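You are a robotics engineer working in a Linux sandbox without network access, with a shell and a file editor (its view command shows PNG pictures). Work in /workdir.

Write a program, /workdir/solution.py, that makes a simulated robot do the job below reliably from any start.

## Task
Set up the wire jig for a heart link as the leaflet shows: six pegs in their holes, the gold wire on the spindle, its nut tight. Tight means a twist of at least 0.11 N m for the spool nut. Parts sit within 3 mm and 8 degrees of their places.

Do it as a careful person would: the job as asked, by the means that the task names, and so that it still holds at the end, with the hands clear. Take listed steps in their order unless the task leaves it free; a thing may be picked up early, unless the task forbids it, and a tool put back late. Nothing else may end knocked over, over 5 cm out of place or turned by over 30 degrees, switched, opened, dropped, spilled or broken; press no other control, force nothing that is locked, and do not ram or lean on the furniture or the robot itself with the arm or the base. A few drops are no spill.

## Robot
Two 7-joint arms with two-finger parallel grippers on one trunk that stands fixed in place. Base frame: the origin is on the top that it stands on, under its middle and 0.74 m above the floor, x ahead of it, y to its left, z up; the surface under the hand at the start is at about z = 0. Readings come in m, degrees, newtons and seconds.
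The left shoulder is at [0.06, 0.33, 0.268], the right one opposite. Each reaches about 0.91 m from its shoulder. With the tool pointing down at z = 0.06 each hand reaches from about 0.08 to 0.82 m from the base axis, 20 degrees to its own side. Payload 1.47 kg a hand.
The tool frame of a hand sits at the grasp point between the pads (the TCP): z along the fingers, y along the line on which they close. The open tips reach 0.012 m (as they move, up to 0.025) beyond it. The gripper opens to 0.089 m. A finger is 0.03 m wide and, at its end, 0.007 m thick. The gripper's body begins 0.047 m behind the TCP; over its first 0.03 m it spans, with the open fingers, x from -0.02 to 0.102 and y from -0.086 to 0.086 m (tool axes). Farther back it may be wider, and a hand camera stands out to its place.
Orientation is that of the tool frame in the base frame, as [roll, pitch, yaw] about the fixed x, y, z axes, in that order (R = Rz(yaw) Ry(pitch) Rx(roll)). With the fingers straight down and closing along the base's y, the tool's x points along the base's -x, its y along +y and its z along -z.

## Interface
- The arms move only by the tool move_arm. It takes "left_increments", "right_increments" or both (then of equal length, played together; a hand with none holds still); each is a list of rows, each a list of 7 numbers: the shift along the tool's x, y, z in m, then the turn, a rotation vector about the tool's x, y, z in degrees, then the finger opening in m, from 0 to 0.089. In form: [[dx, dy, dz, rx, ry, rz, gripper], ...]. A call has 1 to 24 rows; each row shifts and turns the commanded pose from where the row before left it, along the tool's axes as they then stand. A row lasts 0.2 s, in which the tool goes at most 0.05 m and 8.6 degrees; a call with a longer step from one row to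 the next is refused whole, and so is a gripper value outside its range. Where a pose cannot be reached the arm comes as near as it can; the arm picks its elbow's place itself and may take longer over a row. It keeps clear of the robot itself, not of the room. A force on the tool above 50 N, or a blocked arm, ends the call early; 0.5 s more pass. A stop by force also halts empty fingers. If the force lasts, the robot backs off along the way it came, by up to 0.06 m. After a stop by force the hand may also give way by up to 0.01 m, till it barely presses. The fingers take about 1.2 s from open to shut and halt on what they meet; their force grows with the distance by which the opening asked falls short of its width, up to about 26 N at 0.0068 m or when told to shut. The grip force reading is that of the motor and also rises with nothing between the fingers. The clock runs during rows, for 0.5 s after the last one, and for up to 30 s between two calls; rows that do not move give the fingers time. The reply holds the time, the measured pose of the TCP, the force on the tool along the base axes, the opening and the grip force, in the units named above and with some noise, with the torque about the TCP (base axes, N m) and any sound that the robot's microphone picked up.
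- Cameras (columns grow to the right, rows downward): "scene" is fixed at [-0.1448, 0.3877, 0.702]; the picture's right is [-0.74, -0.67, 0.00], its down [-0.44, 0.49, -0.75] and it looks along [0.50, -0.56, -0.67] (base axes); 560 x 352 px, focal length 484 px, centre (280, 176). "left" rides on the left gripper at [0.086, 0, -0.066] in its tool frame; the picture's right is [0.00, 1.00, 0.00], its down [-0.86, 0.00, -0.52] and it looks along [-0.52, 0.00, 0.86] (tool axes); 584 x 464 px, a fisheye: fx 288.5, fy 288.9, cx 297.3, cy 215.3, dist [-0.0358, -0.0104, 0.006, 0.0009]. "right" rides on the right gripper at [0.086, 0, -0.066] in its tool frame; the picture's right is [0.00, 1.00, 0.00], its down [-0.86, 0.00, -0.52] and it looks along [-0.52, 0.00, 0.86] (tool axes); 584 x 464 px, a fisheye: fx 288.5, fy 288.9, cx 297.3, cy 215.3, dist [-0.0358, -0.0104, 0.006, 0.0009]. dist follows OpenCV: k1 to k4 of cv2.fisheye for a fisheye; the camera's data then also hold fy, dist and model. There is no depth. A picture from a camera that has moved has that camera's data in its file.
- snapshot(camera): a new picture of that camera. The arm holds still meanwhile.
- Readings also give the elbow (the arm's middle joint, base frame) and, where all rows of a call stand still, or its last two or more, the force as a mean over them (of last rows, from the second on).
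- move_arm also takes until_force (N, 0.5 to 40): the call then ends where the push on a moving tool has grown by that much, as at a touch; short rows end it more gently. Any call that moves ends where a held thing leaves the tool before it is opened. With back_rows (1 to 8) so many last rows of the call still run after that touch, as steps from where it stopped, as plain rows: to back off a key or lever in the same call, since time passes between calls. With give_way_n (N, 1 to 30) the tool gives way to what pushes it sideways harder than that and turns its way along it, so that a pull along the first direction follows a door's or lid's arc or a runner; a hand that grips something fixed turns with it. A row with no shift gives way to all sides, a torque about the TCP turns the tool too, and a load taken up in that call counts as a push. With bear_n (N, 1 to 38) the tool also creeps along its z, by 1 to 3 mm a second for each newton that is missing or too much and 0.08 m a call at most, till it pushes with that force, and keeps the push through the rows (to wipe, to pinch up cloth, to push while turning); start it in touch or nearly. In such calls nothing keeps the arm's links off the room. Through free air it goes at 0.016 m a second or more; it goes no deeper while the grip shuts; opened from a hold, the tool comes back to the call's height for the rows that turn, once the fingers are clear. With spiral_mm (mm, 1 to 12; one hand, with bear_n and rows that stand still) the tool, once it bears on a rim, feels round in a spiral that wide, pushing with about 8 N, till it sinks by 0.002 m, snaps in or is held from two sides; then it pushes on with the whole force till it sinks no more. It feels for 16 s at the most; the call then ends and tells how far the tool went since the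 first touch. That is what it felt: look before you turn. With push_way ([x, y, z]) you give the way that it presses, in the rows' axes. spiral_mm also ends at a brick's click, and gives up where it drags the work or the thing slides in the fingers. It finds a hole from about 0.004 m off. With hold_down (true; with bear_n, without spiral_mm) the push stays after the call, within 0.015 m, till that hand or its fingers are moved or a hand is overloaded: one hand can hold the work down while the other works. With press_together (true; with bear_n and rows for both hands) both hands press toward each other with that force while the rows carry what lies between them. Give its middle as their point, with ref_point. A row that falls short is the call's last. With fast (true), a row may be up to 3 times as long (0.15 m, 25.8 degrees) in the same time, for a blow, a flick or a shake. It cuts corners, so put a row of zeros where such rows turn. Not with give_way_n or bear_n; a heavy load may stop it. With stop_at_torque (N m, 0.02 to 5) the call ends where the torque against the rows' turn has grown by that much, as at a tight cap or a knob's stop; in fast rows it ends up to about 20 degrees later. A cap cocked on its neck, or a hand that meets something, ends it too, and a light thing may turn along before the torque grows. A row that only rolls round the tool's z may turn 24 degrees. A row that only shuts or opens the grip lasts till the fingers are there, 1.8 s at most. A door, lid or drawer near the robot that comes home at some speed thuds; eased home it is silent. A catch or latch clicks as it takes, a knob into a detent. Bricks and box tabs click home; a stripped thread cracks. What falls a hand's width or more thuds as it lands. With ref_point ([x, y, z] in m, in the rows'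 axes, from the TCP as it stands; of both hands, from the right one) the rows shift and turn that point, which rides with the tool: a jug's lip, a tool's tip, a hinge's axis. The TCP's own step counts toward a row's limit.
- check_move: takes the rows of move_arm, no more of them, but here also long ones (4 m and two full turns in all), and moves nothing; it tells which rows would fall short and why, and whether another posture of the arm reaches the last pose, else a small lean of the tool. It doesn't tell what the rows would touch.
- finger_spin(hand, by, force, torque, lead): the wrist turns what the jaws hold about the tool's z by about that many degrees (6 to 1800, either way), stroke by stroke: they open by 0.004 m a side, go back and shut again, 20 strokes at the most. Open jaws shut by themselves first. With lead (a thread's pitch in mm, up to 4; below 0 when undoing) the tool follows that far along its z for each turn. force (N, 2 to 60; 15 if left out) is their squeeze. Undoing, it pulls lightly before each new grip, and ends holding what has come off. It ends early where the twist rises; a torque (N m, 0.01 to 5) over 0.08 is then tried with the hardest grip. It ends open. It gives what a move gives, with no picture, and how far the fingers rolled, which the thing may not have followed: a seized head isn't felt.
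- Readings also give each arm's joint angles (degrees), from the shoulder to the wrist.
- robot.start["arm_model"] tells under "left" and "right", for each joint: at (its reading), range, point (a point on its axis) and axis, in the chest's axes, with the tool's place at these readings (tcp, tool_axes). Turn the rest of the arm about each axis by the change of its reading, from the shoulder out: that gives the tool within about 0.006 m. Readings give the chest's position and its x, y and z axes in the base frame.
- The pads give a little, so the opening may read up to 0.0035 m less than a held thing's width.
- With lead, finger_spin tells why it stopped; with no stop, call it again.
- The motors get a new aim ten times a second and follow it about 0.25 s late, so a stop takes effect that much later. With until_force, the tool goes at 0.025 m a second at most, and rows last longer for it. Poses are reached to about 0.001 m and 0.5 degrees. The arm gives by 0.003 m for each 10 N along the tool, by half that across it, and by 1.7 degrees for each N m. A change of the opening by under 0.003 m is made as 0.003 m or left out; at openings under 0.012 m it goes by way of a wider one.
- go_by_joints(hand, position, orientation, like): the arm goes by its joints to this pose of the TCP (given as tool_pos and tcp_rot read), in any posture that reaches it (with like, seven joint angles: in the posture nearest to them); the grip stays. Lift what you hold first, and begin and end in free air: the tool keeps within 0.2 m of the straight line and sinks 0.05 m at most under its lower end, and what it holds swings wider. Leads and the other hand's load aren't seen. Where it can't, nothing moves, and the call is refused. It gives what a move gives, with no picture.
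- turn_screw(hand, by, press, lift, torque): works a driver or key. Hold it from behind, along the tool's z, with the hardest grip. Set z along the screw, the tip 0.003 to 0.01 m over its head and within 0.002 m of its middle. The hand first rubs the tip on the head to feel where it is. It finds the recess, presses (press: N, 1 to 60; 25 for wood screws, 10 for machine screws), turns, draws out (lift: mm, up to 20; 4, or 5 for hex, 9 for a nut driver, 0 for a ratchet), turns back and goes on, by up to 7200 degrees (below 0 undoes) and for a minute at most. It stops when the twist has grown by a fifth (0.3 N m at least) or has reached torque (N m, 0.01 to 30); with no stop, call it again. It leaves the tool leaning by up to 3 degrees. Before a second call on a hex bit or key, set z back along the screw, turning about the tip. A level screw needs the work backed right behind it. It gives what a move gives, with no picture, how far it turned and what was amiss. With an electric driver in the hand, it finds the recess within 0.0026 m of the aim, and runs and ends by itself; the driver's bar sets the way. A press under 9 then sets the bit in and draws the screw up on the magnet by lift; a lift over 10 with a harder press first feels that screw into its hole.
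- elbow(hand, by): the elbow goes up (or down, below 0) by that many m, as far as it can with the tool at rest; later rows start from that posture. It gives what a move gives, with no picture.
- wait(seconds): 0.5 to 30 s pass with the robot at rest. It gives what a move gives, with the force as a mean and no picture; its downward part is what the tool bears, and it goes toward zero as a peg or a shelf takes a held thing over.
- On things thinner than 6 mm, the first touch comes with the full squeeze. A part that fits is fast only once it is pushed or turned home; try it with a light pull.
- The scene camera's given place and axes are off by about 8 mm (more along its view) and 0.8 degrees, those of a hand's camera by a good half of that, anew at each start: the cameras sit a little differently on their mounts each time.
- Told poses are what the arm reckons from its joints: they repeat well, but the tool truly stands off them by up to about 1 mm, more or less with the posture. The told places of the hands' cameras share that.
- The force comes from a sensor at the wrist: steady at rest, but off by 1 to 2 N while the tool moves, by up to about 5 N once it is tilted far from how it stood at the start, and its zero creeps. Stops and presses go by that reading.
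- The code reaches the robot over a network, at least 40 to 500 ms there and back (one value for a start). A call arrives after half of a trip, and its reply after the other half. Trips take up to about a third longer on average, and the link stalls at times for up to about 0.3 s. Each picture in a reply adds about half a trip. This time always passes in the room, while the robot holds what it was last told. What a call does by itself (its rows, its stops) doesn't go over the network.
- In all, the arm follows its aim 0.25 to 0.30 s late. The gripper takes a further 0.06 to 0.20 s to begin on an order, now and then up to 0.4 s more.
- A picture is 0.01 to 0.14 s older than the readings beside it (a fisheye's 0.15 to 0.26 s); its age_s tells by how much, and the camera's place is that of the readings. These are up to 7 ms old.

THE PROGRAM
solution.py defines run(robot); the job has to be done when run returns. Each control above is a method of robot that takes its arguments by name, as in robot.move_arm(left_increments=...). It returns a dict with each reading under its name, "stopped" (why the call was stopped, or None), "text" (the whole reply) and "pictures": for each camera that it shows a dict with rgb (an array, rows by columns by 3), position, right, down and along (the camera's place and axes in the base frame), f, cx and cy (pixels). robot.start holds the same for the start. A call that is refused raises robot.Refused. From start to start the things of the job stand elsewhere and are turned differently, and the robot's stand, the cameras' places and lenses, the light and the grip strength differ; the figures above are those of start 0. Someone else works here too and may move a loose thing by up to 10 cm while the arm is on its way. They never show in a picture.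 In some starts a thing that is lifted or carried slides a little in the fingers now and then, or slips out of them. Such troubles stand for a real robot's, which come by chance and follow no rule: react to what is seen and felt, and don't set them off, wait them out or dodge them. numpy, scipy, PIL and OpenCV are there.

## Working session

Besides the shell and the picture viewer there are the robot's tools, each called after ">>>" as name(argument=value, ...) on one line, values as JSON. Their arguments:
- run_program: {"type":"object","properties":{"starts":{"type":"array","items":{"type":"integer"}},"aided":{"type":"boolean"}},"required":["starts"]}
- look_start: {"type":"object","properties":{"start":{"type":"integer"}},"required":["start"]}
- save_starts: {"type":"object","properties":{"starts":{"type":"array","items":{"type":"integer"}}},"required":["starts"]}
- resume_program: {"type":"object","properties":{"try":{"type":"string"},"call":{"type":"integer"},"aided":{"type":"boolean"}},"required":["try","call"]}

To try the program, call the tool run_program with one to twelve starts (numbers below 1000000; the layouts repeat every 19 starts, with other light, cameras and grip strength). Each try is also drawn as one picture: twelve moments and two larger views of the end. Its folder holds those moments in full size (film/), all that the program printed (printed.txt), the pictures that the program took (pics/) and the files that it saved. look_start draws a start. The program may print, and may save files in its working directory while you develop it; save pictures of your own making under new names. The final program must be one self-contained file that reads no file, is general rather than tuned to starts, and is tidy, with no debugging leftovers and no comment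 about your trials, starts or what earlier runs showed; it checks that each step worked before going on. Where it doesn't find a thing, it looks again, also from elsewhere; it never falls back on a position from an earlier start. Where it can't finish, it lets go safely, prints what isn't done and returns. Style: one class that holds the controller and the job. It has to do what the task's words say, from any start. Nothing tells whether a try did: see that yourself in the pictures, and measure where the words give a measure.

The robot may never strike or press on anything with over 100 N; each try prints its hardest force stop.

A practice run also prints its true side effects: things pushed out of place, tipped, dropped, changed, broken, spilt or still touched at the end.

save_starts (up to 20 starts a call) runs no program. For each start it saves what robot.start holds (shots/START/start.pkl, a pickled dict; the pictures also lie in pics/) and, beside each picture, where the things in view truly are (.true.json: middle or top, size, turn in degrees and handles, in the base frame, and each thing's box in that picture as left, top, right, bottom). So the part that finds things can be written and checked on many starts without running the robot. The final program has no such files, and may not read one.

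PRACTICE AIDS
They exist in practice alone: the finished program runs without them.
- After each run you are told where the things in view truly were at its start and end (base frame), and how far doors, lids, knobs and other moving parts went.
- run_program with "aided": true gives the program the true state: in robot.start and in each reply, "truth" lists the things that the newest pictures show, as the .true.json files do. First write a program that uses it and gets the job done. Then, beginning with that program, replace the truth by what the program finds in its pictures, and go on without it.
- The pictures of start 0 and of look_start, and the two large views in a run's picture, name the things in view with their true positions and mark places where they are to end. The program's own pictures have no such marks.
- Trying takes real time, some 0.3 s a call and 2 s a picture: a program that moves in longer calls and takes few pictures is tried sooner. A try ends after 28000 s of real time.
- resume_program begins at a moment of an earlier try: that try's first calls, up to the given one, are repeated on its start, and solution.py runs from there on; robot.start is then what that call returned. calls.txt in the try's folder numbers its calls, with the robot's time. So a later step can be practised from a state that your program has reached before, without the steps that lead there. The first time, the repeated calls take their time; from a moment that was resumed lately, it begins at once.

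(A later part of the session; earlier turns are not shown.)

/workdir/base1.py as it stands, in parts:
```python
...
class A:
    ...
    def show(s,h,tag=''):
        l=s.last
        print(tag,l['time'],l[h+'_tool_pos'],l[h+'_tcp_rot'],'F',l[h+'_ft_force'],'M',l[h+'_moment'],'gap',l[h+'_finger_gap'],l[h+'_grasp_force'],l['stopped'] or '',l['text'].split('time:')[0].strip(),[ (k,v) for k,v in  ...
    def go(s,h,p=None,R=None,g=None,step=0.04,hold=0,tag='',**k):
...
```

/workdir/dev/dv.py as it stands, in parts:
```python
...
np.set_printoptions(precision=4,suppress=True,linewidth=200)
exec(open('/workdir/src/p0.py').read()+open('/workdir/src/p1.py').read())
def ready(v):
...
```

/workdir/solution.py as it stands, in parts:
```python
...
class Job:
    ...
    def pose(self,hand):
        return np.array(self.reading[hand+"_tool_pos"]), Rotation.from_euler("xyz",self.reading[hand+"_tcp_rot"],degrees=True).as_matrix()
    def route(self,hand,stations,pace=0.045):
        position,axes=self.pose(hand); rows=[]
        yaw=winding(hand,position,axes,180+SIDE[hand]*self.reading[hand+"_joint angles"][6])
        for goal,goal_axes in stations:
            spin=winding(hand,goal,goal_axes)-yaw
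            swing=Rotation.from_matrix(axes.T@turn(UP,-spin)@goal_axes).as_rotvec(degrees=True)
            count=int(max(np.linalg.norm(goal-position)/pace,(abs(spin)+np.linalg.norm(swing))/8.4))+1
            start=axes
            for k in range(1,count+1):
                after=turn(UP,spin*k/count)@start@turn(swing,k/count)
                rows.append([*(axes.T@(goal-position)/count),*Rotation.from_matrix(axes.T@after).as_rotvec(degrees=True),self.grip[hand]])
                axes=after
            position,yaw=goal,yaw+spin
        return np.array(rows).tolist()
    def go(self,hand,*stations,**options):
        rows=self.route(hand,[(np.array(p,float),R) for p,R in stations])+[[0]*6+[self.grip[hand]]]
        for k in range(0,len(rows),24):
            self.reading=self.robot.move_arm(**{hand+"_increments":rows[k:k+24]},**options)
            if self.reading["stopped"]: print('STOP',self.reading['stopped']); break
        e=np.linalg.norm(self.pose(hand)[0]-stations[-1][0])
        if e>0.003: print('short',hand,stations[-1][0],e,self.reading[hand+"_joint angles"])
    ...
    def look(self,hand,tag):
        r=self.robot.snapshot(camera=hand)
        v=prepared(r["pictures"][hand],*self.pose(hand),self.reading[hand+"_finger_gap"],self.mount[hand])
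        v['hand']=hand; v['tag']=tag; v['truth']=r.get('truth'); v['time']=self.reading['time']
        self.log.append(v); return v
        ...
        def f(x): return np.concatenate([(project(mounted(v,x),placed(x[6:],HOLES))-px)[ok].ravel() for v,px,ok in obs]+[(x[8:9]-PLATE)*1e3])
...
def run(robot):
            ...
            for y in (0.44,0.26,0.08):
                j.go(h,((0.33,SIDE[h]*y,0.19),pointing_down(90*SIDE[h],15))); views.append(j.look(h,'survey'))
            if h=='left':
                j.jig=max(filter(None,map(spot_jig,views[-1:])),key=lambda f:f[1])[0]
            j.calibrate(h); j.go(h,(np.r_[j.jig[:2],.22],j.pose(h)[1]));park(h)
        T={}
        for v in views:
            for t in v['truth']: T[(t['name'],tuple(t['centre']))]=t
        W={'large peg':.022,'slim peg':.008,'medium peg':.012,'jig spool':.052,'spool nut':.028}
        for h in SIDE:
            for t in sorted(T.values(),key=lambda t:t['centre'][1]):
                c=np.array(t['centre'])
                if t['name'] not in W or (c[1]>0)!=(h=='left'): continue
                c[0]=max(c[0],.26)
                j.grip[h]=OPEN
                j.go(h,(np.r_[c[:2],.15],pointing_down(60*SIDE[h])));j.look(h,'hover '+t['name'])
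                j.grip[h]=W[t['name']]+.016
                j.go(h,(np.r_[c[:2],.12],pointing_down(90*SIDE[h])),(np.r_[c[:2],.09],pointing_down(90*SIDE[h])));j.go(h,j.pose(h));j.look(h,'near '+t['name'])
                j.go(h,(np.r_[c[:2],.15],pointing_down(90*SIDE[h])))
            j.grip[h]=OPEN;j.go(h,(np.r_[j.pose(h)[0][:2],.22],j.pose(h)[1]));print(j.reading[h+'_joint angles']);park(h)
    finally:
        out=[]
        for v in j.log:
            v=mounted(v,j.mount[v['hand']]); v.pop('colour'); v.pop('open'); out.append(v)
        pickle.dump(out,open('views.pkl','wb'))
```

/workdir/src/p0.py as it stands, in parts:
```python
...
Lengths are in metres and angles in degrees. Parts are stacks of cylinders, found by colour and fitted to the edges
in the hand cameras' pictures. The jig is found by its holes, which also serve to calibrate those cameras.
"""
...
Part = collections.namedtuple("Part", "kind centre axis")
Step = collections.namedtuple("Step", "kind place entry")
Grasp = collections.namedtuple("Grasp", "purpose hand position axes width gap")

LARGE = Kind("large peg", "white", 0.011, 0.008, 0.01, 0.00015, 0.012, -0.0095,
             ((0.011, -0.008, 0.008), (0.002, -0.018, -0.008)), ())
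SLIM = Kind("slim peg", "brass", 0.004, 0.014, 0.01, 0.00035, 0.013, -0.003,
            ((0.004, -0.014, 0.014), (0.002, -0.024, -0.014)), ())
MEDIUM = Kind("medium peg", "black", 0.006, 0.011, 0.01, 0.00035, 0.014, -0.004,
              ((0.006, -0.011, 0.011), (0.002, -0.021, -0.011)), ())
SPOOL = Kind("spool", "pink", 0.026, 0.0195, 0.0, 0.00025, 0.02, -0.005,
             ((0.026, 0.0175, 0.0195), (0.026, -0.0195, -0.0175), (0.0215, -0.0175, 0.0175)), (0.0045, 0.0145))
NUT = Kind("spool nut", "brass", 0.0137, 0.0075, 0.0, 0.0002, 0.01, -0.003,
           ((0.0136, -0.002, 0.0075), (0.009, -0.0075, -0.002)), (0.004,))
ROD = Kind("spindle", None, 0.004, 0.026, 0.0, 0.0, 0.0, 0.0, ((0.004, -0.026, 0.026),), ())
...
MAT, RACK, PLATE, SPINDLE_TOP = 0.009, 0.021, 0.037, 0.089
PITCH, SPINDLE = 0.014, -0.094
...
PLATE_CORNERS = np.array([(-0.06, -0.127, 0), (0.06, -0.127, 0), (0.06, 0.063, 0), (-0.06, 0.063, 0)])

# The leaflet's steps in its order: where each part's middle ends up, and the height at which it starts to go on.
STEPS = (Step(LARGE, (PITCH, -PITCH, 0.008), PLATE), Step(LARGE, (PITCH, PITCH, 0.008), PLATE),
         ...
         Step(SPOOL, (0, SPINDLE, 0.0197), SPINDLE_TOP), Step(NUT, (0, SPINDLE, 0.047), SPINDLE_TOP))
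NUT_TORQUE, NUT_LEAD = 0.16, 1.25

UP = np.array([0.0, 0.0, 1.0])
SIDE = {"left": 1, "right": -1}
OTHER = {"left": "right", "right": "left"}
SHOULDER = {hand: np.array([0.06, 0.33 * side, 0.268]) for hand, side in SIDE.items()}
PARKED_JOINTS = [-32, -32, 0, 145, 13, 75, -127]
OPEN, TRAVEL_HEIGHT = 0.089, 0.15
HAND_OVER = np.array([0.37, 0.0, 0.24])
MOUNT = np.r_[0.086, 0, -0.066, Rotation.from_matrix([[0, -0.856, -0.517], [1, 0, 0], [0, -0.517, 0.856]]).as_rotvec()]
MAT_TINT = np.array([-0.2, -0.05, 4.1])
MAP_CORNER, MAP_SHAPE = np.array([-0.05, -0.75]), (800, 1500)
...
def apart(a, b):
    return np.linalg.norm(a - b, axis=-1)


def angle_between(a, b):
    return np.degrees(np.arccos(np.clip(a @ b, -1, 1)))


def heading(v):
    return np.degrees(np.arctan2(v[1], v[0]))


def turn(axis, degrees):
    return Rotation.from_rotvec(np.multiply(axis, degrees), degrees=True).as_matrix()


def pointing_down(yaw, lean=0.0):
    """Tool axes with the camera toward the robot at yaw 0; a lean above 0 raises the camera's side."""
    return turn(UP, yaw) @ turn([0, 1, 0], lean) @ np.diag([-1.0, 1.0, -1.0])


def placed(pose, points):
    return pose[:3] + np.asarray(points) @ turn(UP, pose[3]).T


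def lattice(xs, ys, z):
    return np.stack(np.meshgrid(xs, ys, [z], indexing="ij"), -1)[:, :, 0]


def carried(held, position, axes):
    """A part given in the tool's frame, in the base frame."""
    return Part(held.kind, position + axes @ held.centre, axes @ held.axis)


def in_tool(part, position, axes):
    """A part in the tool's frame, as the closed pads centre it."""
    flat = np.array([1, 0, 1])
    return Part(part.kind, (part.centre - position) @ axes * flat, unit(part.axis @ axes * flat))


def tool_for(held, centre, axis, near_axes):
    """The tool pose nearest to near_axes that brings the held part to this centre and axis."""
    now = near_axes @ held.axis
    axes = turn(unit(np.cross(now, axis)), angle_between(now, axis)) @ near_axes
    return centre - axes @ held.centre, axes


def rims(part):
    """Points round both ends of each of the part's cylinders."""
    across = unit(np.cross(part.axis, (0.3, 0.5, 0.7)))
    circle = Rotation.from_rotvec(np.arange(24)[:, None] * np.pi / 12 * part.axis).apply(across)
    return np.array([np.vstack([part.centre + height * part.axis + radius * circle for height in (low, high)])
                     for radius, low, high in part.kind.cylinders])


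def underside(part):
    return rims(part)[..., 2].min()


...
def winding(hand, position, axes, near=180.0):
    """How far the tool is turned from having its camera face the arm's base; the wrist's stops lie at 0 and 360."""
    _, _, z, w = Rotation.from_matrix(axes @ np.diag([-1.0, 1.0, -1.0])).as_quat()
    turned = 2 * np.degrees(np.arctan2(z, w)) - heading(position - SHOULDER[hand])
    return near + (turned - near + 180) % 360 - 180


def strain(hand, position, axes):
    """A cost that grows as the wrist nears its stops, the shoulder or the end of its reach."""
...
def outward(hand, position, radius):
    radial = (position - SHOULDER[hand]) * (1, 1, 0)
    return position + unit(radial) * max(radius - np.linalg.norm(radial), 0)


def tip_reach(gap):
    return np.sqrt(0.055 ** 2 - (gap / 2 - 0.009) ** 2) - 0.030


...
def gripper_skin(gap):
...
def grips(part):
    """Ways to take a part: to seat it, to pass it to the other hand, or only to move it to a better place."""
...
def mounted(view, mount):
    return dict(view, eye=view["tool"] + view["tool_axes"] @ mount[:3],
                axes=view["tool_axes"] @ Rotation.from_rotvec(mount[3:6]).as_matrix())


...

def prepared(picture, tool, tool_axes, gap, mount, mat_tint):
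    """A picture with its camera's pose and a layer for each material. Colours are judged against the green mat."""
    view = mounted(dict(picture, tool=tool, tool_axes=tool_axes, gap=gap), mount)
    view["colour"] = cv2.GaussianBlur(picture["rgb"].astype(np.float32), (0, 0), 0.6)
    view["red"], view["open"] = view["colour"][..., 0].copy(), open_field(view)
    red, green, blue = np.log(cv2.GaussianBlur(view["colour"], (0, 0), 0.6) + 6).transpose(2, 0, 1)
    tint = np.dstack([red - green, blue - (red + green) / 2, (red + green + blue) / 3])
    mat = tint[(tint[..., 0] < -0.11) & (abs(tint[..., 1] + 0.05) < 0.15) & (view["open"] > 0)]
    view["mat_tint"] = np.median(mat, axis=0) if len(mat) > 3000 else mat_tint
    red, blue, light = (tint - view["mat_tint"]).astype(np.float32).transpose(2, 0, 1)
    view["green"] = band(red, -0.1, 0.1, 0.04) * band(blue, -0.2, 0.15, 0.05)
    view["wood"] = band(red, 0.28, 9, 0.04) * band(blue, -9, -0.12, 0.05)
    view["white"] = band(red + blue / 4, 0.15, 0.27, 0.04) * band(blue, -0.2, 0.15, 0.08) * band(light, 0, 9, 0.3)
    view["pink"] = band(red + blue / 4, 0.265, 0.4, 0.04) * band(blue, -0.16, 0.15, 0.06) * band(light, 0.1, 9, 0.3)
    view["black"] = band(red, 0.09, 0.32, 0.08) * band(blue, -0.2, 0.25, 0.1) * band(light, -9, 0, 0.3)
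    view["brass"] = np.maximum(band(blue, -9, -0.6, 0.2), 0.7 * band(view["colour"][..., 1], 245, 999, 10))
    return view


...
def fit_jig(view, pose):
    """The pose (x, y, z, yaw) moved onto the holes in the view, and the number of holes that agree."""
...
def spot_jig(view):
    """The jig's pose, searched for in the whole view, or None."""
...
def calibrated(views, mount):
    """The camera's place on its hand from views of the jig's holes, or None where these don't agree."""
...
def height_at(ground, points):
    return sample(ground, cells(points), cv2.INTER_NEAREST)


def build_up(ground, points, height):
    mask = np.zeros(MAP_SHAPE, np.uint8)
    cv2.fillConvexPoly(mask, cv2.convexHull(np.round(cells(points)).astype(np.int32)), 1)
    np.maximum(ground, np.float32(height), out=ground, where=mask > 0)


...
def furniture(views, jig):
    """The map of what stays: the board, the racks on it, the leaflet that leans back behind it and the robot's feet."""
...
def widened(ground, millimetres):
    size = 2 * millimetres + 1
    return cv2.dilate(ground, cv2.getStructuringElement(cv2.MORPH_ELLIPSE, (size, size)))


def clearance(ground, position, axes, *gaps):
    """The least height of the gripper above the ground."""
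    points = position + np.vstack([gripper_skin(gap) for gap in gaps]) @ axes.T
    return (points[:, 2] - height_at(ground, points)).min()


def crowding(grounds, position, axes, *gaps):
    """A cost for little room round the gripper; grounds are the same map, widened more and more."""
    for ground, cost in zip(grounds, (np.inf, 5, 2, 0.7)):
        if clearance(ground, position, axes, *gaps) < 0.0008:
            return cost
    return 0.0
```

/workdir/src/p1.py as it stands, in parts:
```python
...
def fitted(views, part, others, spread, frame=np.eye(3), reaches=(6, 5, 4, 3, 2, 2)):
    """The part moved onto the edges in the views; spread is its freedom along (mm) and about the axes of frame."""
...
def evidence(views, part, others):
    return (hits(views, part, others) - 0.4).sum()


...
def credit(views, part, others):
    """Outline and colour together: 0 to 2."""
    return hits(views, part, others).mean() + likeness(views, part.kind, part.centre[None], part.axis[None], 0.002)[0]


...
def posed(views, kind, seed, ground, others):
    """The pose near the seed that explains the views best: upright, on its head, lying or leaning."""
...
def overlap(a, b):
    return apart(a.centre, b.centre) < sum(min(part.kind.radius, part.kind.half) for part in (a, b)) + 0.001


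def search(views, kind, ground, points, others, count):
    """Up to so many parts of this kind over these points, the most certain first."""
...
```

View /workdir/a.png

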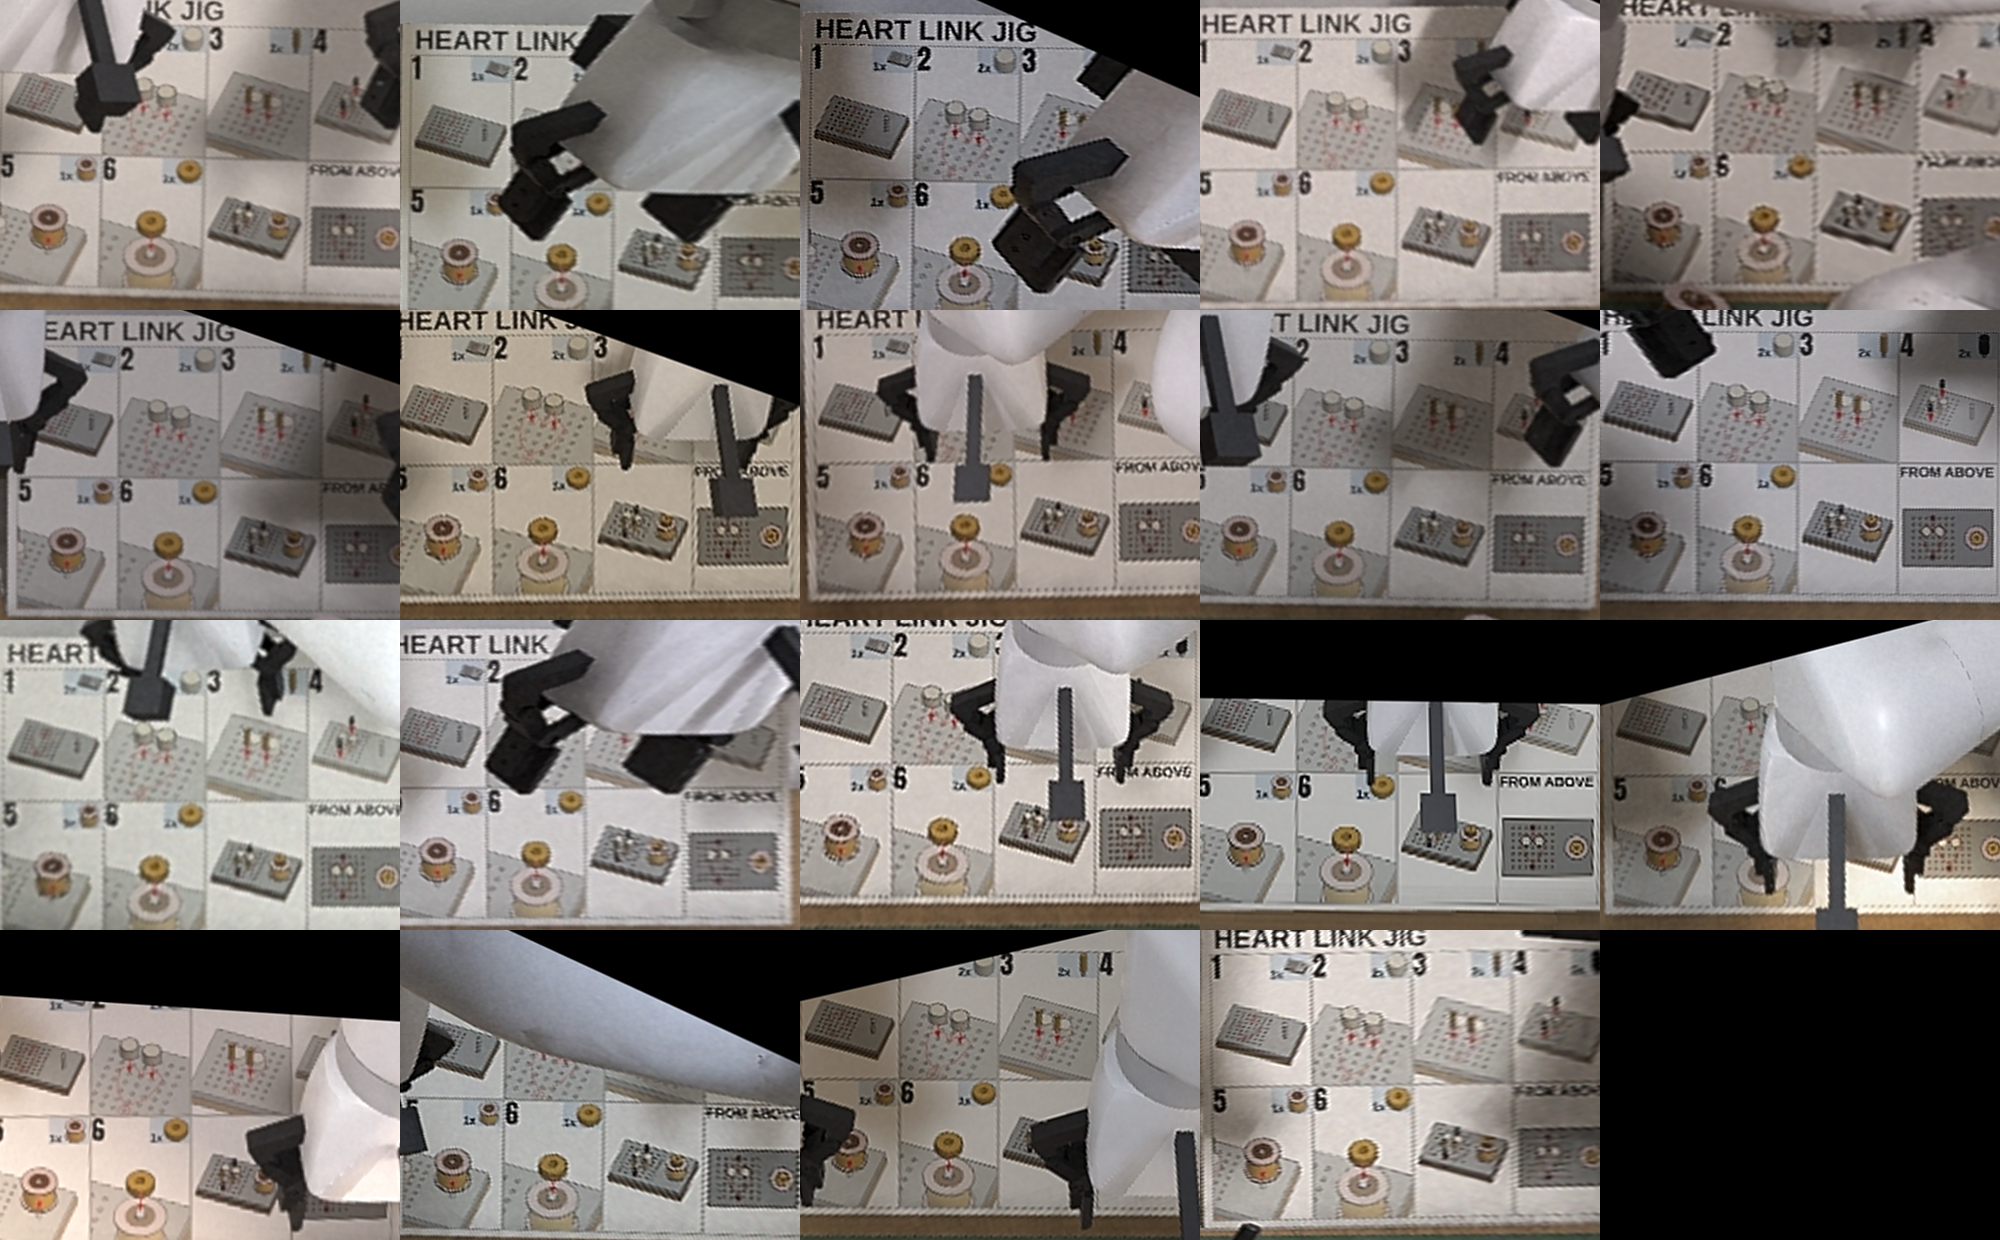

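```bash
cd /workdir && python3 - <<'E'
s=open('src/p0.py').read()
s=s.replace('''Step = collections.namedtuple("Step", "kind place entry")''','''Step = collections.namedtuple("Step", "kind place entry push")''')
a=s.index("# The leaflet's steps"); b=s.index("NUT_TORQUE")
s=s[:a]+'''# The leaflet's steps in its order: where the part's middle ends up, the height at which it starts to go on, and how
# far it goes on by a push.
STEPS = (Step(LARGE, (PITCH, -PITCH, 0.008), PLATE, 0.01), Step(LARGE, (PITCH, PITCH, 0.008), PLATE, 0.01),
         Step(SLIM, (-PITCH, -PITCH, 0.014), PLATE, 0.01), Step(SLIM, (-PITCH, PITCH, 0.014), PLATE, 0.01),
         Step(MEDIUM, (3 * PITCH, 0, 0.011), PLATE, 0.01), Step(MEDIUM, (-3 * PITCH, 0, 0.011), PLATE, 0.01),
         Step(SPOOL, (0, SPINDLE, 0.0197), SPINDLE_TOP, 0.052), Step(NUT, (0, SPINDLE, 0.047), SPINDLE_TOP, 0.0044))
'''+s[b:]
s=s.replace("OPEN, TRAVEL_HEIGHT = 0.089, 0.15\n","OPEN, SHUT = 0.089, 0.0\n")
s=s.replace('''def tip_reach(gap):''','''def way(hand, start, wound, goal, pace=0.045):
    """Poses a row apart from start to goal; the tool turns the way round that keeps the wrist off its stops."""
    (position, axes), (goal_position, goal_axes) = start, goal
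    spin = winding(hand, *goal) + heading(goal_position - SHOULDER[hand]) - wound - heading(position - SHOULDER[hand])
    swing = Rotation.from_matrix(axes.T @ turn(UP, -spin) @ goal_axes).as_rotvec(degrees=True)
    count = int(max(apart(position, goal_position) / pace, (abs(spin) + np.linalg.norm(swing)) / 8.4)) + 1
    return [(position + (goal_position - position) * share, turn(UP, spin * share) @ axes @ turn(swing, share))
            for share in np.linspace(0, 1, count + 1)]


def rows_through(poses, opening):
    return [np.r_[(b - a) @ a_axes, Rotation.from_matrix(a_axes.T @ b_axes).as_rotvec(degrees=True), opening].tolist()
            for (a, a_axes), (b, b_axes) in zip(poses, poses[1:])]


def tip_reach(gap):''')
open('src/p0.py','w').write(s)
E
cat > src/p2.py <<'E'


def followed(view, part):
    """A held part fitted to the view. The view tells its depth poorly, so that is freed only once it has slid."""
    axes = view["tool_axes"]
    still = fitted([view], part, [], (2, 0.5, 0.2, 0.5, 2, 0.5), axes, (4, 3, 2, 2))
    if apart(still.centre, part.centre) < 0.0015 and credit([view], still, []) > 1.1:
        return still
    starts = [Part(part.kind, part.centre + axes @ (x, 0, z), turn(axes[:, 1], tilt) @ part.axis)
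              for x, z in ((0, 0), (0, 0.003), (0, 0.006), (0, 0.01), (0, -0.003), (-0.004, 0), (0.004, 0), (0, -0.007))
              for tilt in (0, -15, 15)]
    return max((fitted([view], start, [], (4, 0.5, 4, 0.5, 10, 0.5), axes) for start in starts),
               key=lambda option: evidence([view], option, []))


# ---------------------------------------------------------------- the controller and the job

class JigSetter:
    """Drives both arms and does the job. A setback is raised as a RuntimeError and answered by a fresh survey."""

    def __init__(self, robot):
        self.robot, self.reading = robot, robot.start
        self.opening = dict.fromkeys(SIDE, OPEN)
        self.mat_tint = dict.fromkeys(SIDE, MAT_TINT)
        self.mount, self.held, self.parked = {}, {}, set()
        self.jig, self.furniture = None, np.zeros(MAP_SHAPE, np.float32)
        self.loose, self.doubted, self.done, self.tight = [], [], [], False

    # ---- moving

    def pose(self, hand):
        axes = Rotation.from_euler("xyz", self.reading[hand + "_tcp_rot"], degrees=True).as_matrix()
        return np.array(self.reading[hand + "_tool_pos"]), axes

    def wound(self, hand):
        return winding(hand, *self.pose(hand), 180 + SIDE[hand] * self.reading[hand + "_joint angles"][6])

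    def gap(self, hand):
        return self.reading[hand + "_finger_gap"]

    def play(self, hand, rows, **options):
        self.parked.discard(hand)
        self.reading = self.robot.move_arm(**{hand + "_increments": rows}, **options)

    def grip(self, hand, opening):
        self.opening[hand] = opening
        self.play(hand, [[0] * 6 + [opening]])

    def go(self, hand, position, axes, pace=0.045, until_force=None):
        """Goes straight to a pose and tells whether the touch that was asked for came first."""
        for _ in range(8):
            rows = rows_through(way(hand, self.pose(hand), self.wound(hand), (position, axes), pace), self.opening[hand])
            self.play(hand, rows[:24], **({"until_force": until_force} if until_force else {}))
            if self.reading["stopped"] or len(rows) <= 24:
                break
        if self.reading["stopped"] and until_force:
            return True
        if self.reading["stopped"] or apart(self.pose(hand)[0], position) > 0.006:
            raise RuntimeError(f"the {hand} arm fell short: {self.reading['stopped'] or 'out of reach'}")
        return False

    def line_up(self, hand, position, axes):
        for _ in range(3):
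            self.go(hand, position, axes, 0.01)
            if apart(self.pose(hand)[0][:2], position[:2]) < 0.0004:
                break

    def draw_back(self, hand, shift, pace=0.02):
        position, axes = self.pose(hand)
        self.go(hand, position + shift, axes, pace)

    def travel(self, hand, position, axes):
        """Goes to a pose, or to above it, at the least safe height. The wrist turns well away from the arm's base."""
        start, start_axes = self.pose(hand)
        stations = [(start, start_axes), (outward(hand, start, 0.29), start_axes),
                    (outward(hand, position, 0.29), axes), (position, axes)]
        if apart(start, position) < 0.08 and np.trace(start_axes.T @ axes) > 2.9:
            del stations[1:3]
        ground = self.ground()
        ground = widened(np.where(ground > 0.3, 0, ground).clip(0.055), 10)
        poses = [pose for a, b in zip(stations, stations[1:])
                 for pose in way(hand, a, winding(hand, *a, self.wound(hand)), b, 0.015)]
        height = 0.012 + 0.026 * (hand in self.held) - min(
            clearance(ground, place * (1, 1, 0), place_axes, round(self.gap(hand), 3)) for place, place_axes in poses)
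        for place, place_axes in stations:
            place = np.r_[place[:2], max(place[2], height)]
            if apart(place, self.pose(hand)[0]) > 0.002 or np.trace(place_axes.T @ self.pose(hand)[1]) < 2.999:
                self.go(hand, place, place_axes)

    def reaches(self, hand, position, axes):
        self.park(OTHER[hand])
        above = outward(hand, position, 0.29) + 0.1 * UP, axes
        poses = way(hand, self.pose(hand), self.wound(hand), above)[:-1:6] + [above, (position, axes)]
        verdict = self.robot.check_move(**{hand + "_increments": rows_through(poses, self.opening[hand])})
        return "fall short" not in verdict["text"]

    def park(self, hand):
        if hand in self.parked:
            return
        position, axes = np.array([0.33, 0.44 * SIDE[hand], 0.25]), pointing_down(90 * SIDE[hand], 15)
        if self.jig is not None:
            self.travel(hand, position, axes)
        orientation = Rotation.from_matrix(axes).as_euler("xyz", degrees=True)
        self.reading = self.robot.go_by_joints(hand=hand, position=position.tolist(), orientation=orientation.tolist(),
                                               like=PARKED_JOINTS)
        self.parked.add(hand)

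    # ---- looking

    def look(self, hand):
        self.reading = self.robot.wait(seconds=0.5)
        picture = self.robot.snapshot(camera=hand)["pictures"][hand]
        view = prepared(picture, *self.pose(hand), self.gap(hand), self.mount.get(hand, MOUNT), self.mat_tint[hand])
        self.mat_tint[hand] = view["mat_tint"]
        return view

    def look_from(self, hand, position, axes):
        self.park(OTHER[hand])
        self.travel(hand, np.array(position), axes)
        return self.look(hand)

    def look_down_on(self, hand, place):
        axes = pointing_down(90 * SIDE[hand], 15)
        return self.look_from(hand, outward(hand, np.r_[(place - axes @ MOUNT[:3])[:2], 0.14], 0.27), axes)

    def sweep(self, hand, x, ys, yaw):
        self.grip(hand, OPEN)
        for y in ys:
            yield self.look_from(hand, (x, SIDE[hand] * y, 0.19), pointing_down(SIDE[hand] * yaw, 15))

    def find_jig(self, views):
        for view in views:
            pose = spot_jig(view)
            if pose is not None:
                self.jig = pose
                return view
        raise RuntimeError("the jig isn't seen")

    def calibrate(self, hand):
        """Finds the camera's place on its hand from pictures of the jig, taken all round."""
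        self.find_jig(self.sweep(hand, 0.33, (0.08, 0.18, 0.0, 0.3, -0.08), 90))
        views = [self.look_from(hand, np.r_[self.jig[:2], height], pointing_down(SIDE[hand] * yaw, lean))
                 for yaw, lean, height in ((90, 0, 0.17), (0, 25, 0.13), (0, 0, 0.13), (180, 0, 0.13), (180, 20, 0.13))]
        mount = calibrated(views, MOUNT)
        if mount is None:
            raise RuntimeError(f"the {hand} camera's pictures of the jig don't agree")
        self.mount[hand] = mount

    def seated(self, step):
        return Part(step.kind, placed(self.jig, step.place), UP)

    def parts(self, without=None):
        """All that is known to stand on the board or on the jig."""
        spindle = Part(ROD, placed(self.jig, (0, SPINDLE, ROD.half)), UP)
        return [spindle, *map(self.seated, self.done), *(part for part in self.loose if part is not without)]

    def floor(self):
        floor = self.furniture.copy()
        build_up(floor, placed(self.jig, PLATE_CORNERS), PLATE)
        return floor

    def ground(self, without=None):
        if self.jig is None:
            return self.furniture
        ground = self.floor()
        for part in self.parts(without):
            for rim in rims(part):
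                build_up(ground, rim, rim[:, 2].max())
        return ground

    def shows(self, views, step):
        """Whether the views show the step's part in its place."""
        expected = self.seated(step)
        others = [self.seated(other) for other in self.done if other is not step]
        part = fitted(views, expected, others, (1, 1, 1, 2, 2, 2), reaches=(4, 3, 2, 2))
        return apart(part.centre, expected.centre) < 0.0025 and credit(views, part, others) > 1.0

    def inspect(self):
        """Finds the jig anew and notes which steps it shows as done."""
        hand = "left" if self.jig[1] > 0.04 else "right"
        self.find_jig(self.sweep(hand, 0.33, (0.08, 0.18, 0.0, 0.3, -0.08), 90))
        views = [self.look_from(hand, placed(self.jig, (0, y, 0.1)), pointing_down(yaw, lean))
                 for y, yaw, lean in ((-0.07, 270 if hand == "right" else 180, 0), (-0.03, 180, 0), (-0.03, 0, 0))]
        self.find_jig(views)
        self.done = [step for step in STEPS if self.shows(views, step)]
        return views

    def survey(self, thorough):
        """Maps the board and finds the parts that are still to be fitted; if thorough, from twice as many places."""
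        rounds = [(0.33, (0.08, 0.26, 0.44), 90), (0.25, (0.45, 0.15, 0.0), 135)][:1 + thorough]
        views = self.inspect() + [view for hand in SIDE for stations in rounds for view in self.sweep(hand, *stations)]
        self.furniture, foot = furniture(views, self.jig)
        floor, self.loose = self.floor(), []
        points = lattice(np.arange(0.06, foot + 0.08, 0.003), np.arange(-0.6, 0.6, 0.003), 0.0).reshape(-1, 3)
        points = points[height_at(widened(floor, 8), points) < 0.05]
        for kind in (SPOOL, NUT, LARGE, MEDIUM, SLIM):
            needed = sum(step.kind is kind and step not in self.done for step in STEPS)
            if needed:
                found = search(views, kind, floor, points, self.parts(), needed + 2)
                self.loose += sorted(found, key=self.doubt)[:needed]

    def doubt(self, part):
        return sum(other.kind is part.kind and overlap(part, other) for other in self.doubted)

    # ---- planning

    def seating(self, hand, held, step, grounds):
        """The cost and the tool axes of the best way to set the held part in: with room, and the holes in sight."""
        options = []
        for yaw in range(0, 360, 15):
            position, axes = tool_for(held, self.seated(step).centre, UP, pointing_down(yaw + self.jig[3]))
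            cost = strain(hand, position, axes) + 15 * apart((position + axes @ MOUNT[:3])[:2], self.jig[:2])
            options.append((cost + crowding(grounds, position, axes, 2 * step.kind.radius + 0.006), axes))
        return min(options, key=lambda option: option[0])

    def plan(self, part, step):
        """The best grasp of the part that has room and is in reach."""
        grounds = margins(self.ground(without=part))
        options, seatings, best = [], {}, (np.inf, None)
        for (cost, purpose, tip, axes, width), hand in itertools.product(grips(part), SIDE):
            position = tip - tip_reach(width) * axes[:, 2]
            cost += strain(hand, position, axes) + 5 * max(-SIDE[hand] * position[1], 0)
            cost += abs(winding(hand, position, axes) - self.wound(hand)) / 200 + 0.5 * (hand in self.parked)
            options += [(cost + penalty, Grasp(purpose, hand, position, axes, width, 2 * part.kind.radius + spare))
                        for spare, penalty in ((0.016, 0), (0.009, 1), (0.005, 3))]
        for cost, grasp in sorted(options, key=lambda option: option[0]):
            if cost >= best[0]:
                break
            purpose, hand, position, axes, width, gap = grasp
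            cost += max(crowding(grounds, position - back * axes[:, 2], axes, gap, width) for back in (0, 0.02))
            if cost < best[0] and purpose == "seat":
                held = in_tool(part, position, axes)
                key = hand, *held.centre.round(3), *held.axis.round(1)
                if key not in seatings:
                    seatings[key] = self.seating(hand, held, step, grounds)[0]
                cost += seatings[key]
            if cost < best[0] - 0.1 and self.reaches(hand, position, axes):
                best = cost, grasp
        if best[1] is None:
            raise RuntimeError(f"the {part.kind.name} can't be reached")
        return best[1]

    # ---- handling

    def close_on(self, hand, part, width):
        self.grip(hand, SHUT)
        self.reading = self.robot.wait(seconds=0.5)
        if not max(width - 0.0035, 0.0015) < self.gap(hand) < width + 0.002:
            self.grip(hand, 2 * part.kind.radius + 0.012)
            raise RuntimeError(f"the fingers didn't close on the {part.kind.name}")
        self.held[hand] = in_tool(part, *self.pose(hand))

    def release(self, hand, spare):
        kind = self.held.pop(hand).kind
        self.grip(hand, 2 * kind.radius + spare)

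    def in_hand(self, hand, view):
        """The held part where the view shows it, in the base frame."""
        kind = self.held[hand].kind
        part = followed(view, carried(self.held[hand], *self.pose(hand)))
        if self.gap(hand) < 0.0015 or credit([view], part, []) < 0.7:
            raise RuntimeError(f"the {kind.name} isn't seen in the fingers")
        self.held[hand] = in_tool(part, *self.pose(hand))
        return part

    def pick_up(self, part, step):
        """Looks at the part from above and from the side, takes it and lifts it. Returns the grasp."""
        kind, others = part.kind, self.parts(without=part)
        self.doubted.append(part)
        views, grasp = [self.look_down_on("left" if part.centre[1] > 0 else "right", part.centre)], self.plan(part, step)
        for _ in range(4):
            hand = grasp.hand
            self.grip(hand, grasp.gap)
            views.append(self.look_from(hand, grasp.position - 0.04 * grasp.axes[:, 2], grasp.axes))
            self.loose = [other for other in self.loose if other is not part]
            part = posed(views, kind, part.centre, self.floor(), others)
            if min(credit([view], part, others) for view in views) < 0.8:
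                raise RuntimeError(f"the {kind.name} isn't where it was seen")
            self.loose.append(part)
            earlier, grasp = grasp, self.plan(part, step)
            if grasp.hand == hand and np.trace(earlier.axes.T @ grasp.axes) > 2.9:
                break
        else:
            raise RuntimeError(f"the views of the {kind.name} don't agree")
        position, axes = grasp.position, grasp.axes
        self.grip(hand, grasp.gap)
        self.line_up(hand, position - 0.04 * axes[:, 2], axes)
        if self.go(hand, position, axes, 0.003, until_force=4):
            self.draw_back(hand, -0.001 * axes[:, 2])
        if apart(self.pose(hand)[0], position) > 0.0035:
            raise RuntimeError(f"the fingers met something beside the {kind.name}")
        views.append(self.look(hand))
        near = fitted(views, part, others, (2, 2, 1, 2, 2, 2), reaches=(4, 3, 2, 2))
        if credit(views[-1:], near, others) < 0.7:
            raise RuntimeError(f"the {kind.name} isn't between the fingers")
        aside = (near.centre - self.pose(hand)[0]) @ axes[:, 1]
        if abs(aside) > 0.0008:
            self.draw_back(hand, aside * axes[:, 1])
        self.close_on(hand, near, grasp.width)
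        self.loose.pop()
        self.doubted.pop()
        self.draw_back(hand, 0.018 * UP, 0.004)
        return grasp

    def put_down(self, hand):
        """Lays the held part on a free spot of the mat, as flat as the hand can."""
        held, ground = self.held[hand], self.ground()
        grounds, spots = margins(ground), lattice(np.arange(0.2, 0.45, 0.01), np.arange(-0.45, 0.45, 0.01), 0.0)
        free = (height_at(widened(ground, 38), spots) < MAT + 0.001) & (height_at(widened(-ground, 38), spots) < -0.001)
        options = []
        for yaw, lean in itertools.product(range(0, 360, 45), range(-45, 50, 5)):
            axes = pointing_down(yaw, lean)
            part = carried(held, np.zeros(3), axes)
            height = max(-underside(part), 0.001 - (gripper_skin(0.018) @ axes[2]).min())
            for spot in spots[free][np.argsort(apart(spots[free], self.pose(hand)[0]))[:120:10]]:
                position = spot - part.centre * (1, 1, 0) + (MAT + height) * UP
                cost = 1000 * (height + part.centre[2]) + abs(lean) / 30 + 10 * apart(spot, self.pose(hand)[0])
                options.append((cost + strain(hand, position, axes), position, axes))
        for _, position, axes in sorted(options, key=lambda option: option[0]):
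            if crowding(grounds, position + 0.002 * UP, axes, 2 * held.kind.radius + 0.012) == 0:
                self.travel(hand, position, axes)
                self.go(hand, position, axes, 0.003, until_force=3)
                break
        self.release(hand, 0.012)
        self.draw_back(hand, 0.04 * UP)

    def hand_over(self, giver):
        """Holds out the part's head for the other hand, which takes it from there. Returns that hand."""
        taker, side, kind = OTHER[giver], SIDE[giver], self.held[giver].kind
        across = abs(self.held[giver].axis[0]) > 0.7
        toward, axes = np.array([0.0, -side, 0.0]), pointing_down(-90 * side, 90)
        offer = pointing_down(270 * side) if across else pointing_down(90 * side, 90)
        self.travel(giver, *tool_for(self.held[giver], HAND_OVER, toward, offer))
        self.grip(taker, 2 * kind.radius + 0.016)
        self.travel(taker, HAND_OVER + 0.15 * toward, axes)
        views = []
        for distance, drop in ((0.09, 0.05), (0.06, 0.0)):
            self.go(taker, HAND_OVER + distance * toward - drop * UP, axes)
            views.append(self.look(taker))
        start = carried(self.held[giver], *self.pose(giver))
        part = max((fitted(views, start._replace(centre=start.centre + shift), [], (3, 3, 3, 8, 8, 8))
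                    for shift in np.vstack([np.zeros(3), 0.004 * np.eye(3), -0.004 * np.eye(3)])),
                   key=lambda option: evidence(views, option, []))
        if self.gap(giver) < 0.0015 or credit(views, part, []) < 0.6:
            raise RuntimeError(f"the {kind.name} isn't seen in the fingers")
        position, giver_axes = self.pose(giver)
        covered = ((position + gripper_skin(0.004) @ giver_axes.T - part.centre) @ part.axis)[:400].max()
        depth = min(kind.depth, kind.half - covered - 0.002)
        head = Part(kind, (0, 0, tip_reach(2 * kind.radius) - depth + kind.half), -UP)
        position, axes = tool_for(head, part.centre, part.axis, axes)
        self.line_up(taker, position - 0.025 * axes[:, 2], axes)
        self.go(taker, position, axes, 0.002, until_force=4)
        self.close_on(taker, part, 2 * kind.radius)
        self.release(giver, 0.012)
        self.draw_back(giver, -0.06 * giver_axes[:, 2])
        self.draw_back(taker, 0.08 * toward)
        self.park(giver)
        return taker

    def fetch(self, step):
        """Gets a part for the step into a hand with its head toward the wrist. Returns that hand."""
        parts = [part for part in self.loose if part.kind is step.kind]
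        if not parts:
            raise RuntimeError(f"no {step.kind.name} is seen")
        grasp = self.pick_up(min(parts, key=lambda part: self.doubt(part) - part.axis[2]), step)
        if grasp.purpose == "move":
            raise RuntimeError(f"the {step.kind.name} has to be laid down where it can be taken better")
        return self.hand_over(grasp.hand) if grasp.purpose == "pass" else grasp.hand

    def over_place(self, hand, step, height, axes):
        """The tool pose that holds the part upright with its foot so high above where it starts to go on."""
        foot = np.r_[step.place[:2], step.entry - PLATE + height]
        centre = placed(self.jig, foot) + (step.kind.half + step.kind.pin) * UP
        return tool_for(self.held[hand], centre, UP, axes)

    def seat(self, hand, step):
        """Sets the held part on. A touch on the rim tells how it sits in the fingers, and so mends the next aim."""
        for _ in range(2):
            cost, axes = self.seating(hand, self.held[hand], step, margins(self.ground()))
            if cost == np.inf:
                raise RuntimeError(f"there is no room to set the {step.kind.name} in")
            self.travel(hand, *self.over_place(hand, step, 0.02, axes))
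            (position, _), expected = self.pose(hand), self.jig
            self.in_hand(hand, self.find_jig(self.look_from(hand, position + rise * UP, axes) for rise in (0, 0.06)))
            if apart(self.jig[:3], expected[:3]) < 0.005:
                break
        self.travel(hand, *self.over_place(hand, step, 0.02, axes))
        self.go(hand, *self.over_place(hand, step, 0.006, axes), 0.004, until_force=4)
        for attempt in range(6):
            view = self.look(hand)
            pose, count = fit_jig(view, self.jig)
            if count < 6 or apart(pose[:3], self.jig[:3]) > 0.004:
                raise RuntimeError("the jig isn't where it was seen")
            self.jig = pose
            self.in_hand(hand, view)
            self.line_up(hand, *self.over_place(hand, step, 0.003, axes))
            self.go(hand, *self.over_place(hand, step, -0.003, axes), 0.0008, until_force=4) or \
                self.go(hand, *self.over_place(hand, step, -step.push - 0.003, axes), 0.0015, until_force=4)
            view = self.look(hand)
            part = self.in_hand(hand, view)
            sunk = step.entry + self.jig[2] - PLATE - underside(part)
            if sunk > min(0.6 * step.push, 0.008):
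                return
            sight = part.centre - view["eye"]
            self.held[hand] = in_tool(part._replace(centre=part.centre + sight * sunk / sight[2]), *self.pose(hand))
            self.draw_back(hand, 0.005 * UP)
        raise RuntimeError(f"the {step.kind.name} doesn't go on")

    def tighten(self, hand):
        """Runs the nut between the fingers down until it is tight."""
        self.held.pop(hand, None)
        for _ in range(5):
            self.reading = self.robot.finger_spin(hand=hand, by=900, force=15, torque=NUT_TORQUE, lead=NUT_LEAD)
            self.tight = "rose to the torque" in (self.reading["stopped"] or "")
            if self.tight:
                break
        self.grip(hand, 2 * NUT.radius + 0.012)

    def do(self, step):
        hand = self.fetch(step)
        self.seat(hand, step)
        if step.kind is NUT:
            self.tighten(hand)
        else:
            self.release(hand, 0.006)
        self.draw_back(hand, 0.035 * UP, 0.006)
        if not self.shows([self.look(hand)], step):
            raise RuntimeError(f"the {step.kind.name} isn't seen in its place")
        self.done.append(step)

    def clear_hands(self):
        """Lays down what is still held and parks both arms."""
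        self.reading = self.robot.wait(seconds=1)
        for hand in sorted(SIDE, key=lambda hand: hand in self.held):
            if hand in self.held and self.gap(hand) > 0.0015:
                self.put_down(hand)
            self.held.pop(hand, None)
            self.park(hand)

    def missing(self):
        return [step.kind.name for step in STEPS if step not in self.done] + ["tightening the nut"] * (not self.tight)

    def work(self):
        for attempt in range(6):
            try:
                self.clear_hands()
                for hand in SIDE:
                    if hand not in self.mount:
                        self.calibrate(hand)
                self.survey(thorough=attempt % 3 == 2)
                for step in STEPS:
                    if step not in self.done:
                        self.do(step)
                self.inspect()
                if not self.missing():
                    break
            except (RuntimeError, self.robot.Refused) as setback:
                print(f"Looking again, as {setback}.")
        self.clear_hands()
        print("Not done: " + ", ".join(self.missing()) if self.missing() else "The jig is set up.")


def run(robot):
    JigSetter(robot).work()
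E
cat >> src/p0.py <<'E'


def margins(ground):
    return [widened(ground, millimetres) for millimetres in (1, 2, 4, 7)]
E
cat > dev/foot.py <<'E'


# ==== DEV
import pickle, sys, time, traceback
np.set_printoptions(precision=1, suppress=True, linewidth=200)
KN = {'large peg': LARGE, 'slim peg': SLIM, 'medium peg': MEDIUM, 'jig spool': SPOOL, 'spool nut': NUT}
LOG = open('log.txt', 'w')
def log(*a):
    print(*a, file=LOG); LOG.flush()
def tilt(p): return round(angle_between(p.axis, UP))
def fmt(p): return f"{p.kind.name} {p.centre*1e3} t{tilt(p)}"
class Dev(JigSetter):
    def __init__(self, robot):
        super().__init__(robot); self.views = []; self.truth = None; self.stats = []
    def T(self): return f"[{self.reading['time']:.0f}s v{len(self.views)-1}]"
    def err(self, p):
        c = p.centre - p.axis * p.kind.pin / 2
        ts = [t for t in self.truth or [] if KN.get(t['name']) is p.kind]
        if not ts: return ''
        t = min(ts, key=lambda t: apart(c, np.array(t['centre'])))
        return f"err{(c - t['centre'])*1e3} tt{t['tilt']}"
    def look(self, hand):
        snap = self.robot.snapshot; box = {}
        class R:
            def __getattr__(s, n): return getattr(real, n)
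            def snapshot(s, **k): box['r'] = snap(**k); return box['r']
        real = self.robot; self.robot = R()
        try: v = super().look(hand)
        finally: self.robot = real
        self.truth = box['r'].get('truth')
        keep = {k: x for k, x in v.items() if k not in ('colour', 'red', 'open', 'green', 'wood', 'white', 'pink', 'black', 'brass')}
        keep.update(hand=hand, truth=self.truth, time=self.reading['time'], jig=self.jig, held=self.held.get(hand), loose=list(self.loose), done=[STEPS.index(s) for s in self.done],
                    tag='/'.join(f.name for f in traceback.extract_stack()[-6:-1]))
        for k in ('held',):
            if keep[k] is not None: keep[k] = (keep[k].kind.name, keep[k].centre, keep[k].axis)
        keep['loose'] = [(p.kind.name, p.centre, p.axis) for p in keep['loose']]
        self.views.append(keep); v['n'] = len(self.views) - 1
        return v
    def play(self, hand, rows, **o):
        super().play(hand, rows, **o)
        extra = self.reading['text'].split('time:')[0].strip()
        if self.reading['stopped'] or 'ound' in extra: log(self.T(), '   stop', hand, self.pose(hand)[0]*1e3, self.reading[hand+'_ft_force'], (self.reading['stopped'] or '')[:70], '|', extra[-80:] if 'ound' in extra else '')
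    def calibrate(self, hand):
        super().calibrate(hand); log(self.T(), 'mount', hand, (self.mount[hand]-MOUNT)*1e3, 'jig', self.jig*(1e3,1e3,1e3,1))
    def survey(self, **k):
        t = time.process_time(); super().survey(**k)
        log(self.T(), 'survey', k, 'cpu %.0f' % (time.process_time()-t), 'done', [STEPS.index(s) for s in self.done], 'jig', self.jig*(1e3,1e3,1e3,1))
        for p in self.loose: log('     ', fmt(p), self.err(p))
    def shows(self, views, step):
        e = self.seated(step); o = [self.seated(x) for x in self.done if x is not step]
        p = fitted(views, e, o, (1, 1, 1, 2, 2, 2), reaches=(4, 3, 2, 2)); r = super().shows(views, step)
        if r or self.done or len(views) == 1 or credit(views, p, o) > .7: log(self.T(), '  shows', STEPS.index(step), r, (p.centre-e.centre)*1e3, 't', tilt(p), 'cr %.2f' % credit(views, p, o))
        return r
    def plan(self, part, step):
        t = time.process_time(); g = super().plan(part, step)
        log(self.T(), '  plan', fmt(part), self.err(part), '->', g.purpose, g.hand, 'rho %.0f lean %.0f gap %.0f' % (winding(g.hand, g.position, g.axes), -np.degrees(np.arcsin(-g.axes[2, 0])), g.gap*1e3), 'cpu %.1f' % (time.process_time()-t))
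        return g
    def reaches(self, hand, p, a):
        r = super().reaches(hand, p, a)
        if not r: log('     no reach', hand, p*1e3, round(winding(hand, p, a)), round(np.degrees(np.arcsin(a[2, 0]))))
        return r
    def close_on(self, hand, part, width):
        try: super().close_on(hand, part, width)
        finally: log(self.T(), '  close', hand, fmt(part), self.err(part), 'gap %.1f' % (self.gap(hand)*1e3), 'local', (part.centre-self.pose(hand)[0])@self.pose(hand)[1]*1e3)
    def in_hand(self, hand, view):
        old = self.held[hand]
        try: p = super().in_hand(hand, view)
        except RuntimeError:
            log(self.T(), '  in_hand lost'); raise
        h = self.held[hand]
        log(self.T(), '  in_hand d', (h.centre-old.centre)*1e3, 'ang %.1f' % np.degrees(np.arcsin(h.axis[0])), 'cr %.2f' % credit([view], p, []), 'foot %.1f' % (underside(p)*1e3), self.err(p), 'jig', self.jig*(1e3,1e3,1e3,1), fit_jig(view, self.jig)[1])
        return p
    def tighten(self, hand):
        z = self.pose(hand)[0][2]; super().tighten(hand); log(self.T(), '  tighten', self.tight, 'dz %.1f' % ((self.pose(hand)[0][2]-z)*1e3))
    def do(self, step):
        log(self.T(), 'STEP', STEPS.index(step), step.kind.name)
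        try: super().do(step)
        except Exception as e:
            log(self.T(), 'SETBACK', repr(e)); raise
def run(robot):
    j = Dev(robot)
    try: j.work()
    finally:
        pickle.dump(j.views, open('views.pkl', 'wb')); print('time', j.reading['time'], 'views', len(j.views), 'cpu %.0f' % time.process_time())
E
cat > mk.sh <<'E'
#!/bin/bash
cd /workdir; cat src/p0.py src/p1.py src/p2.py $@ > solution.py; python3 -c "import ast;ast.parse(open('/workdir/solution.py').read())"
E
chmod +x mk.sh; ./mk.sh dev/foot.py; wc solution.py
```

```text
 1218  7668 63314 solution.py
```

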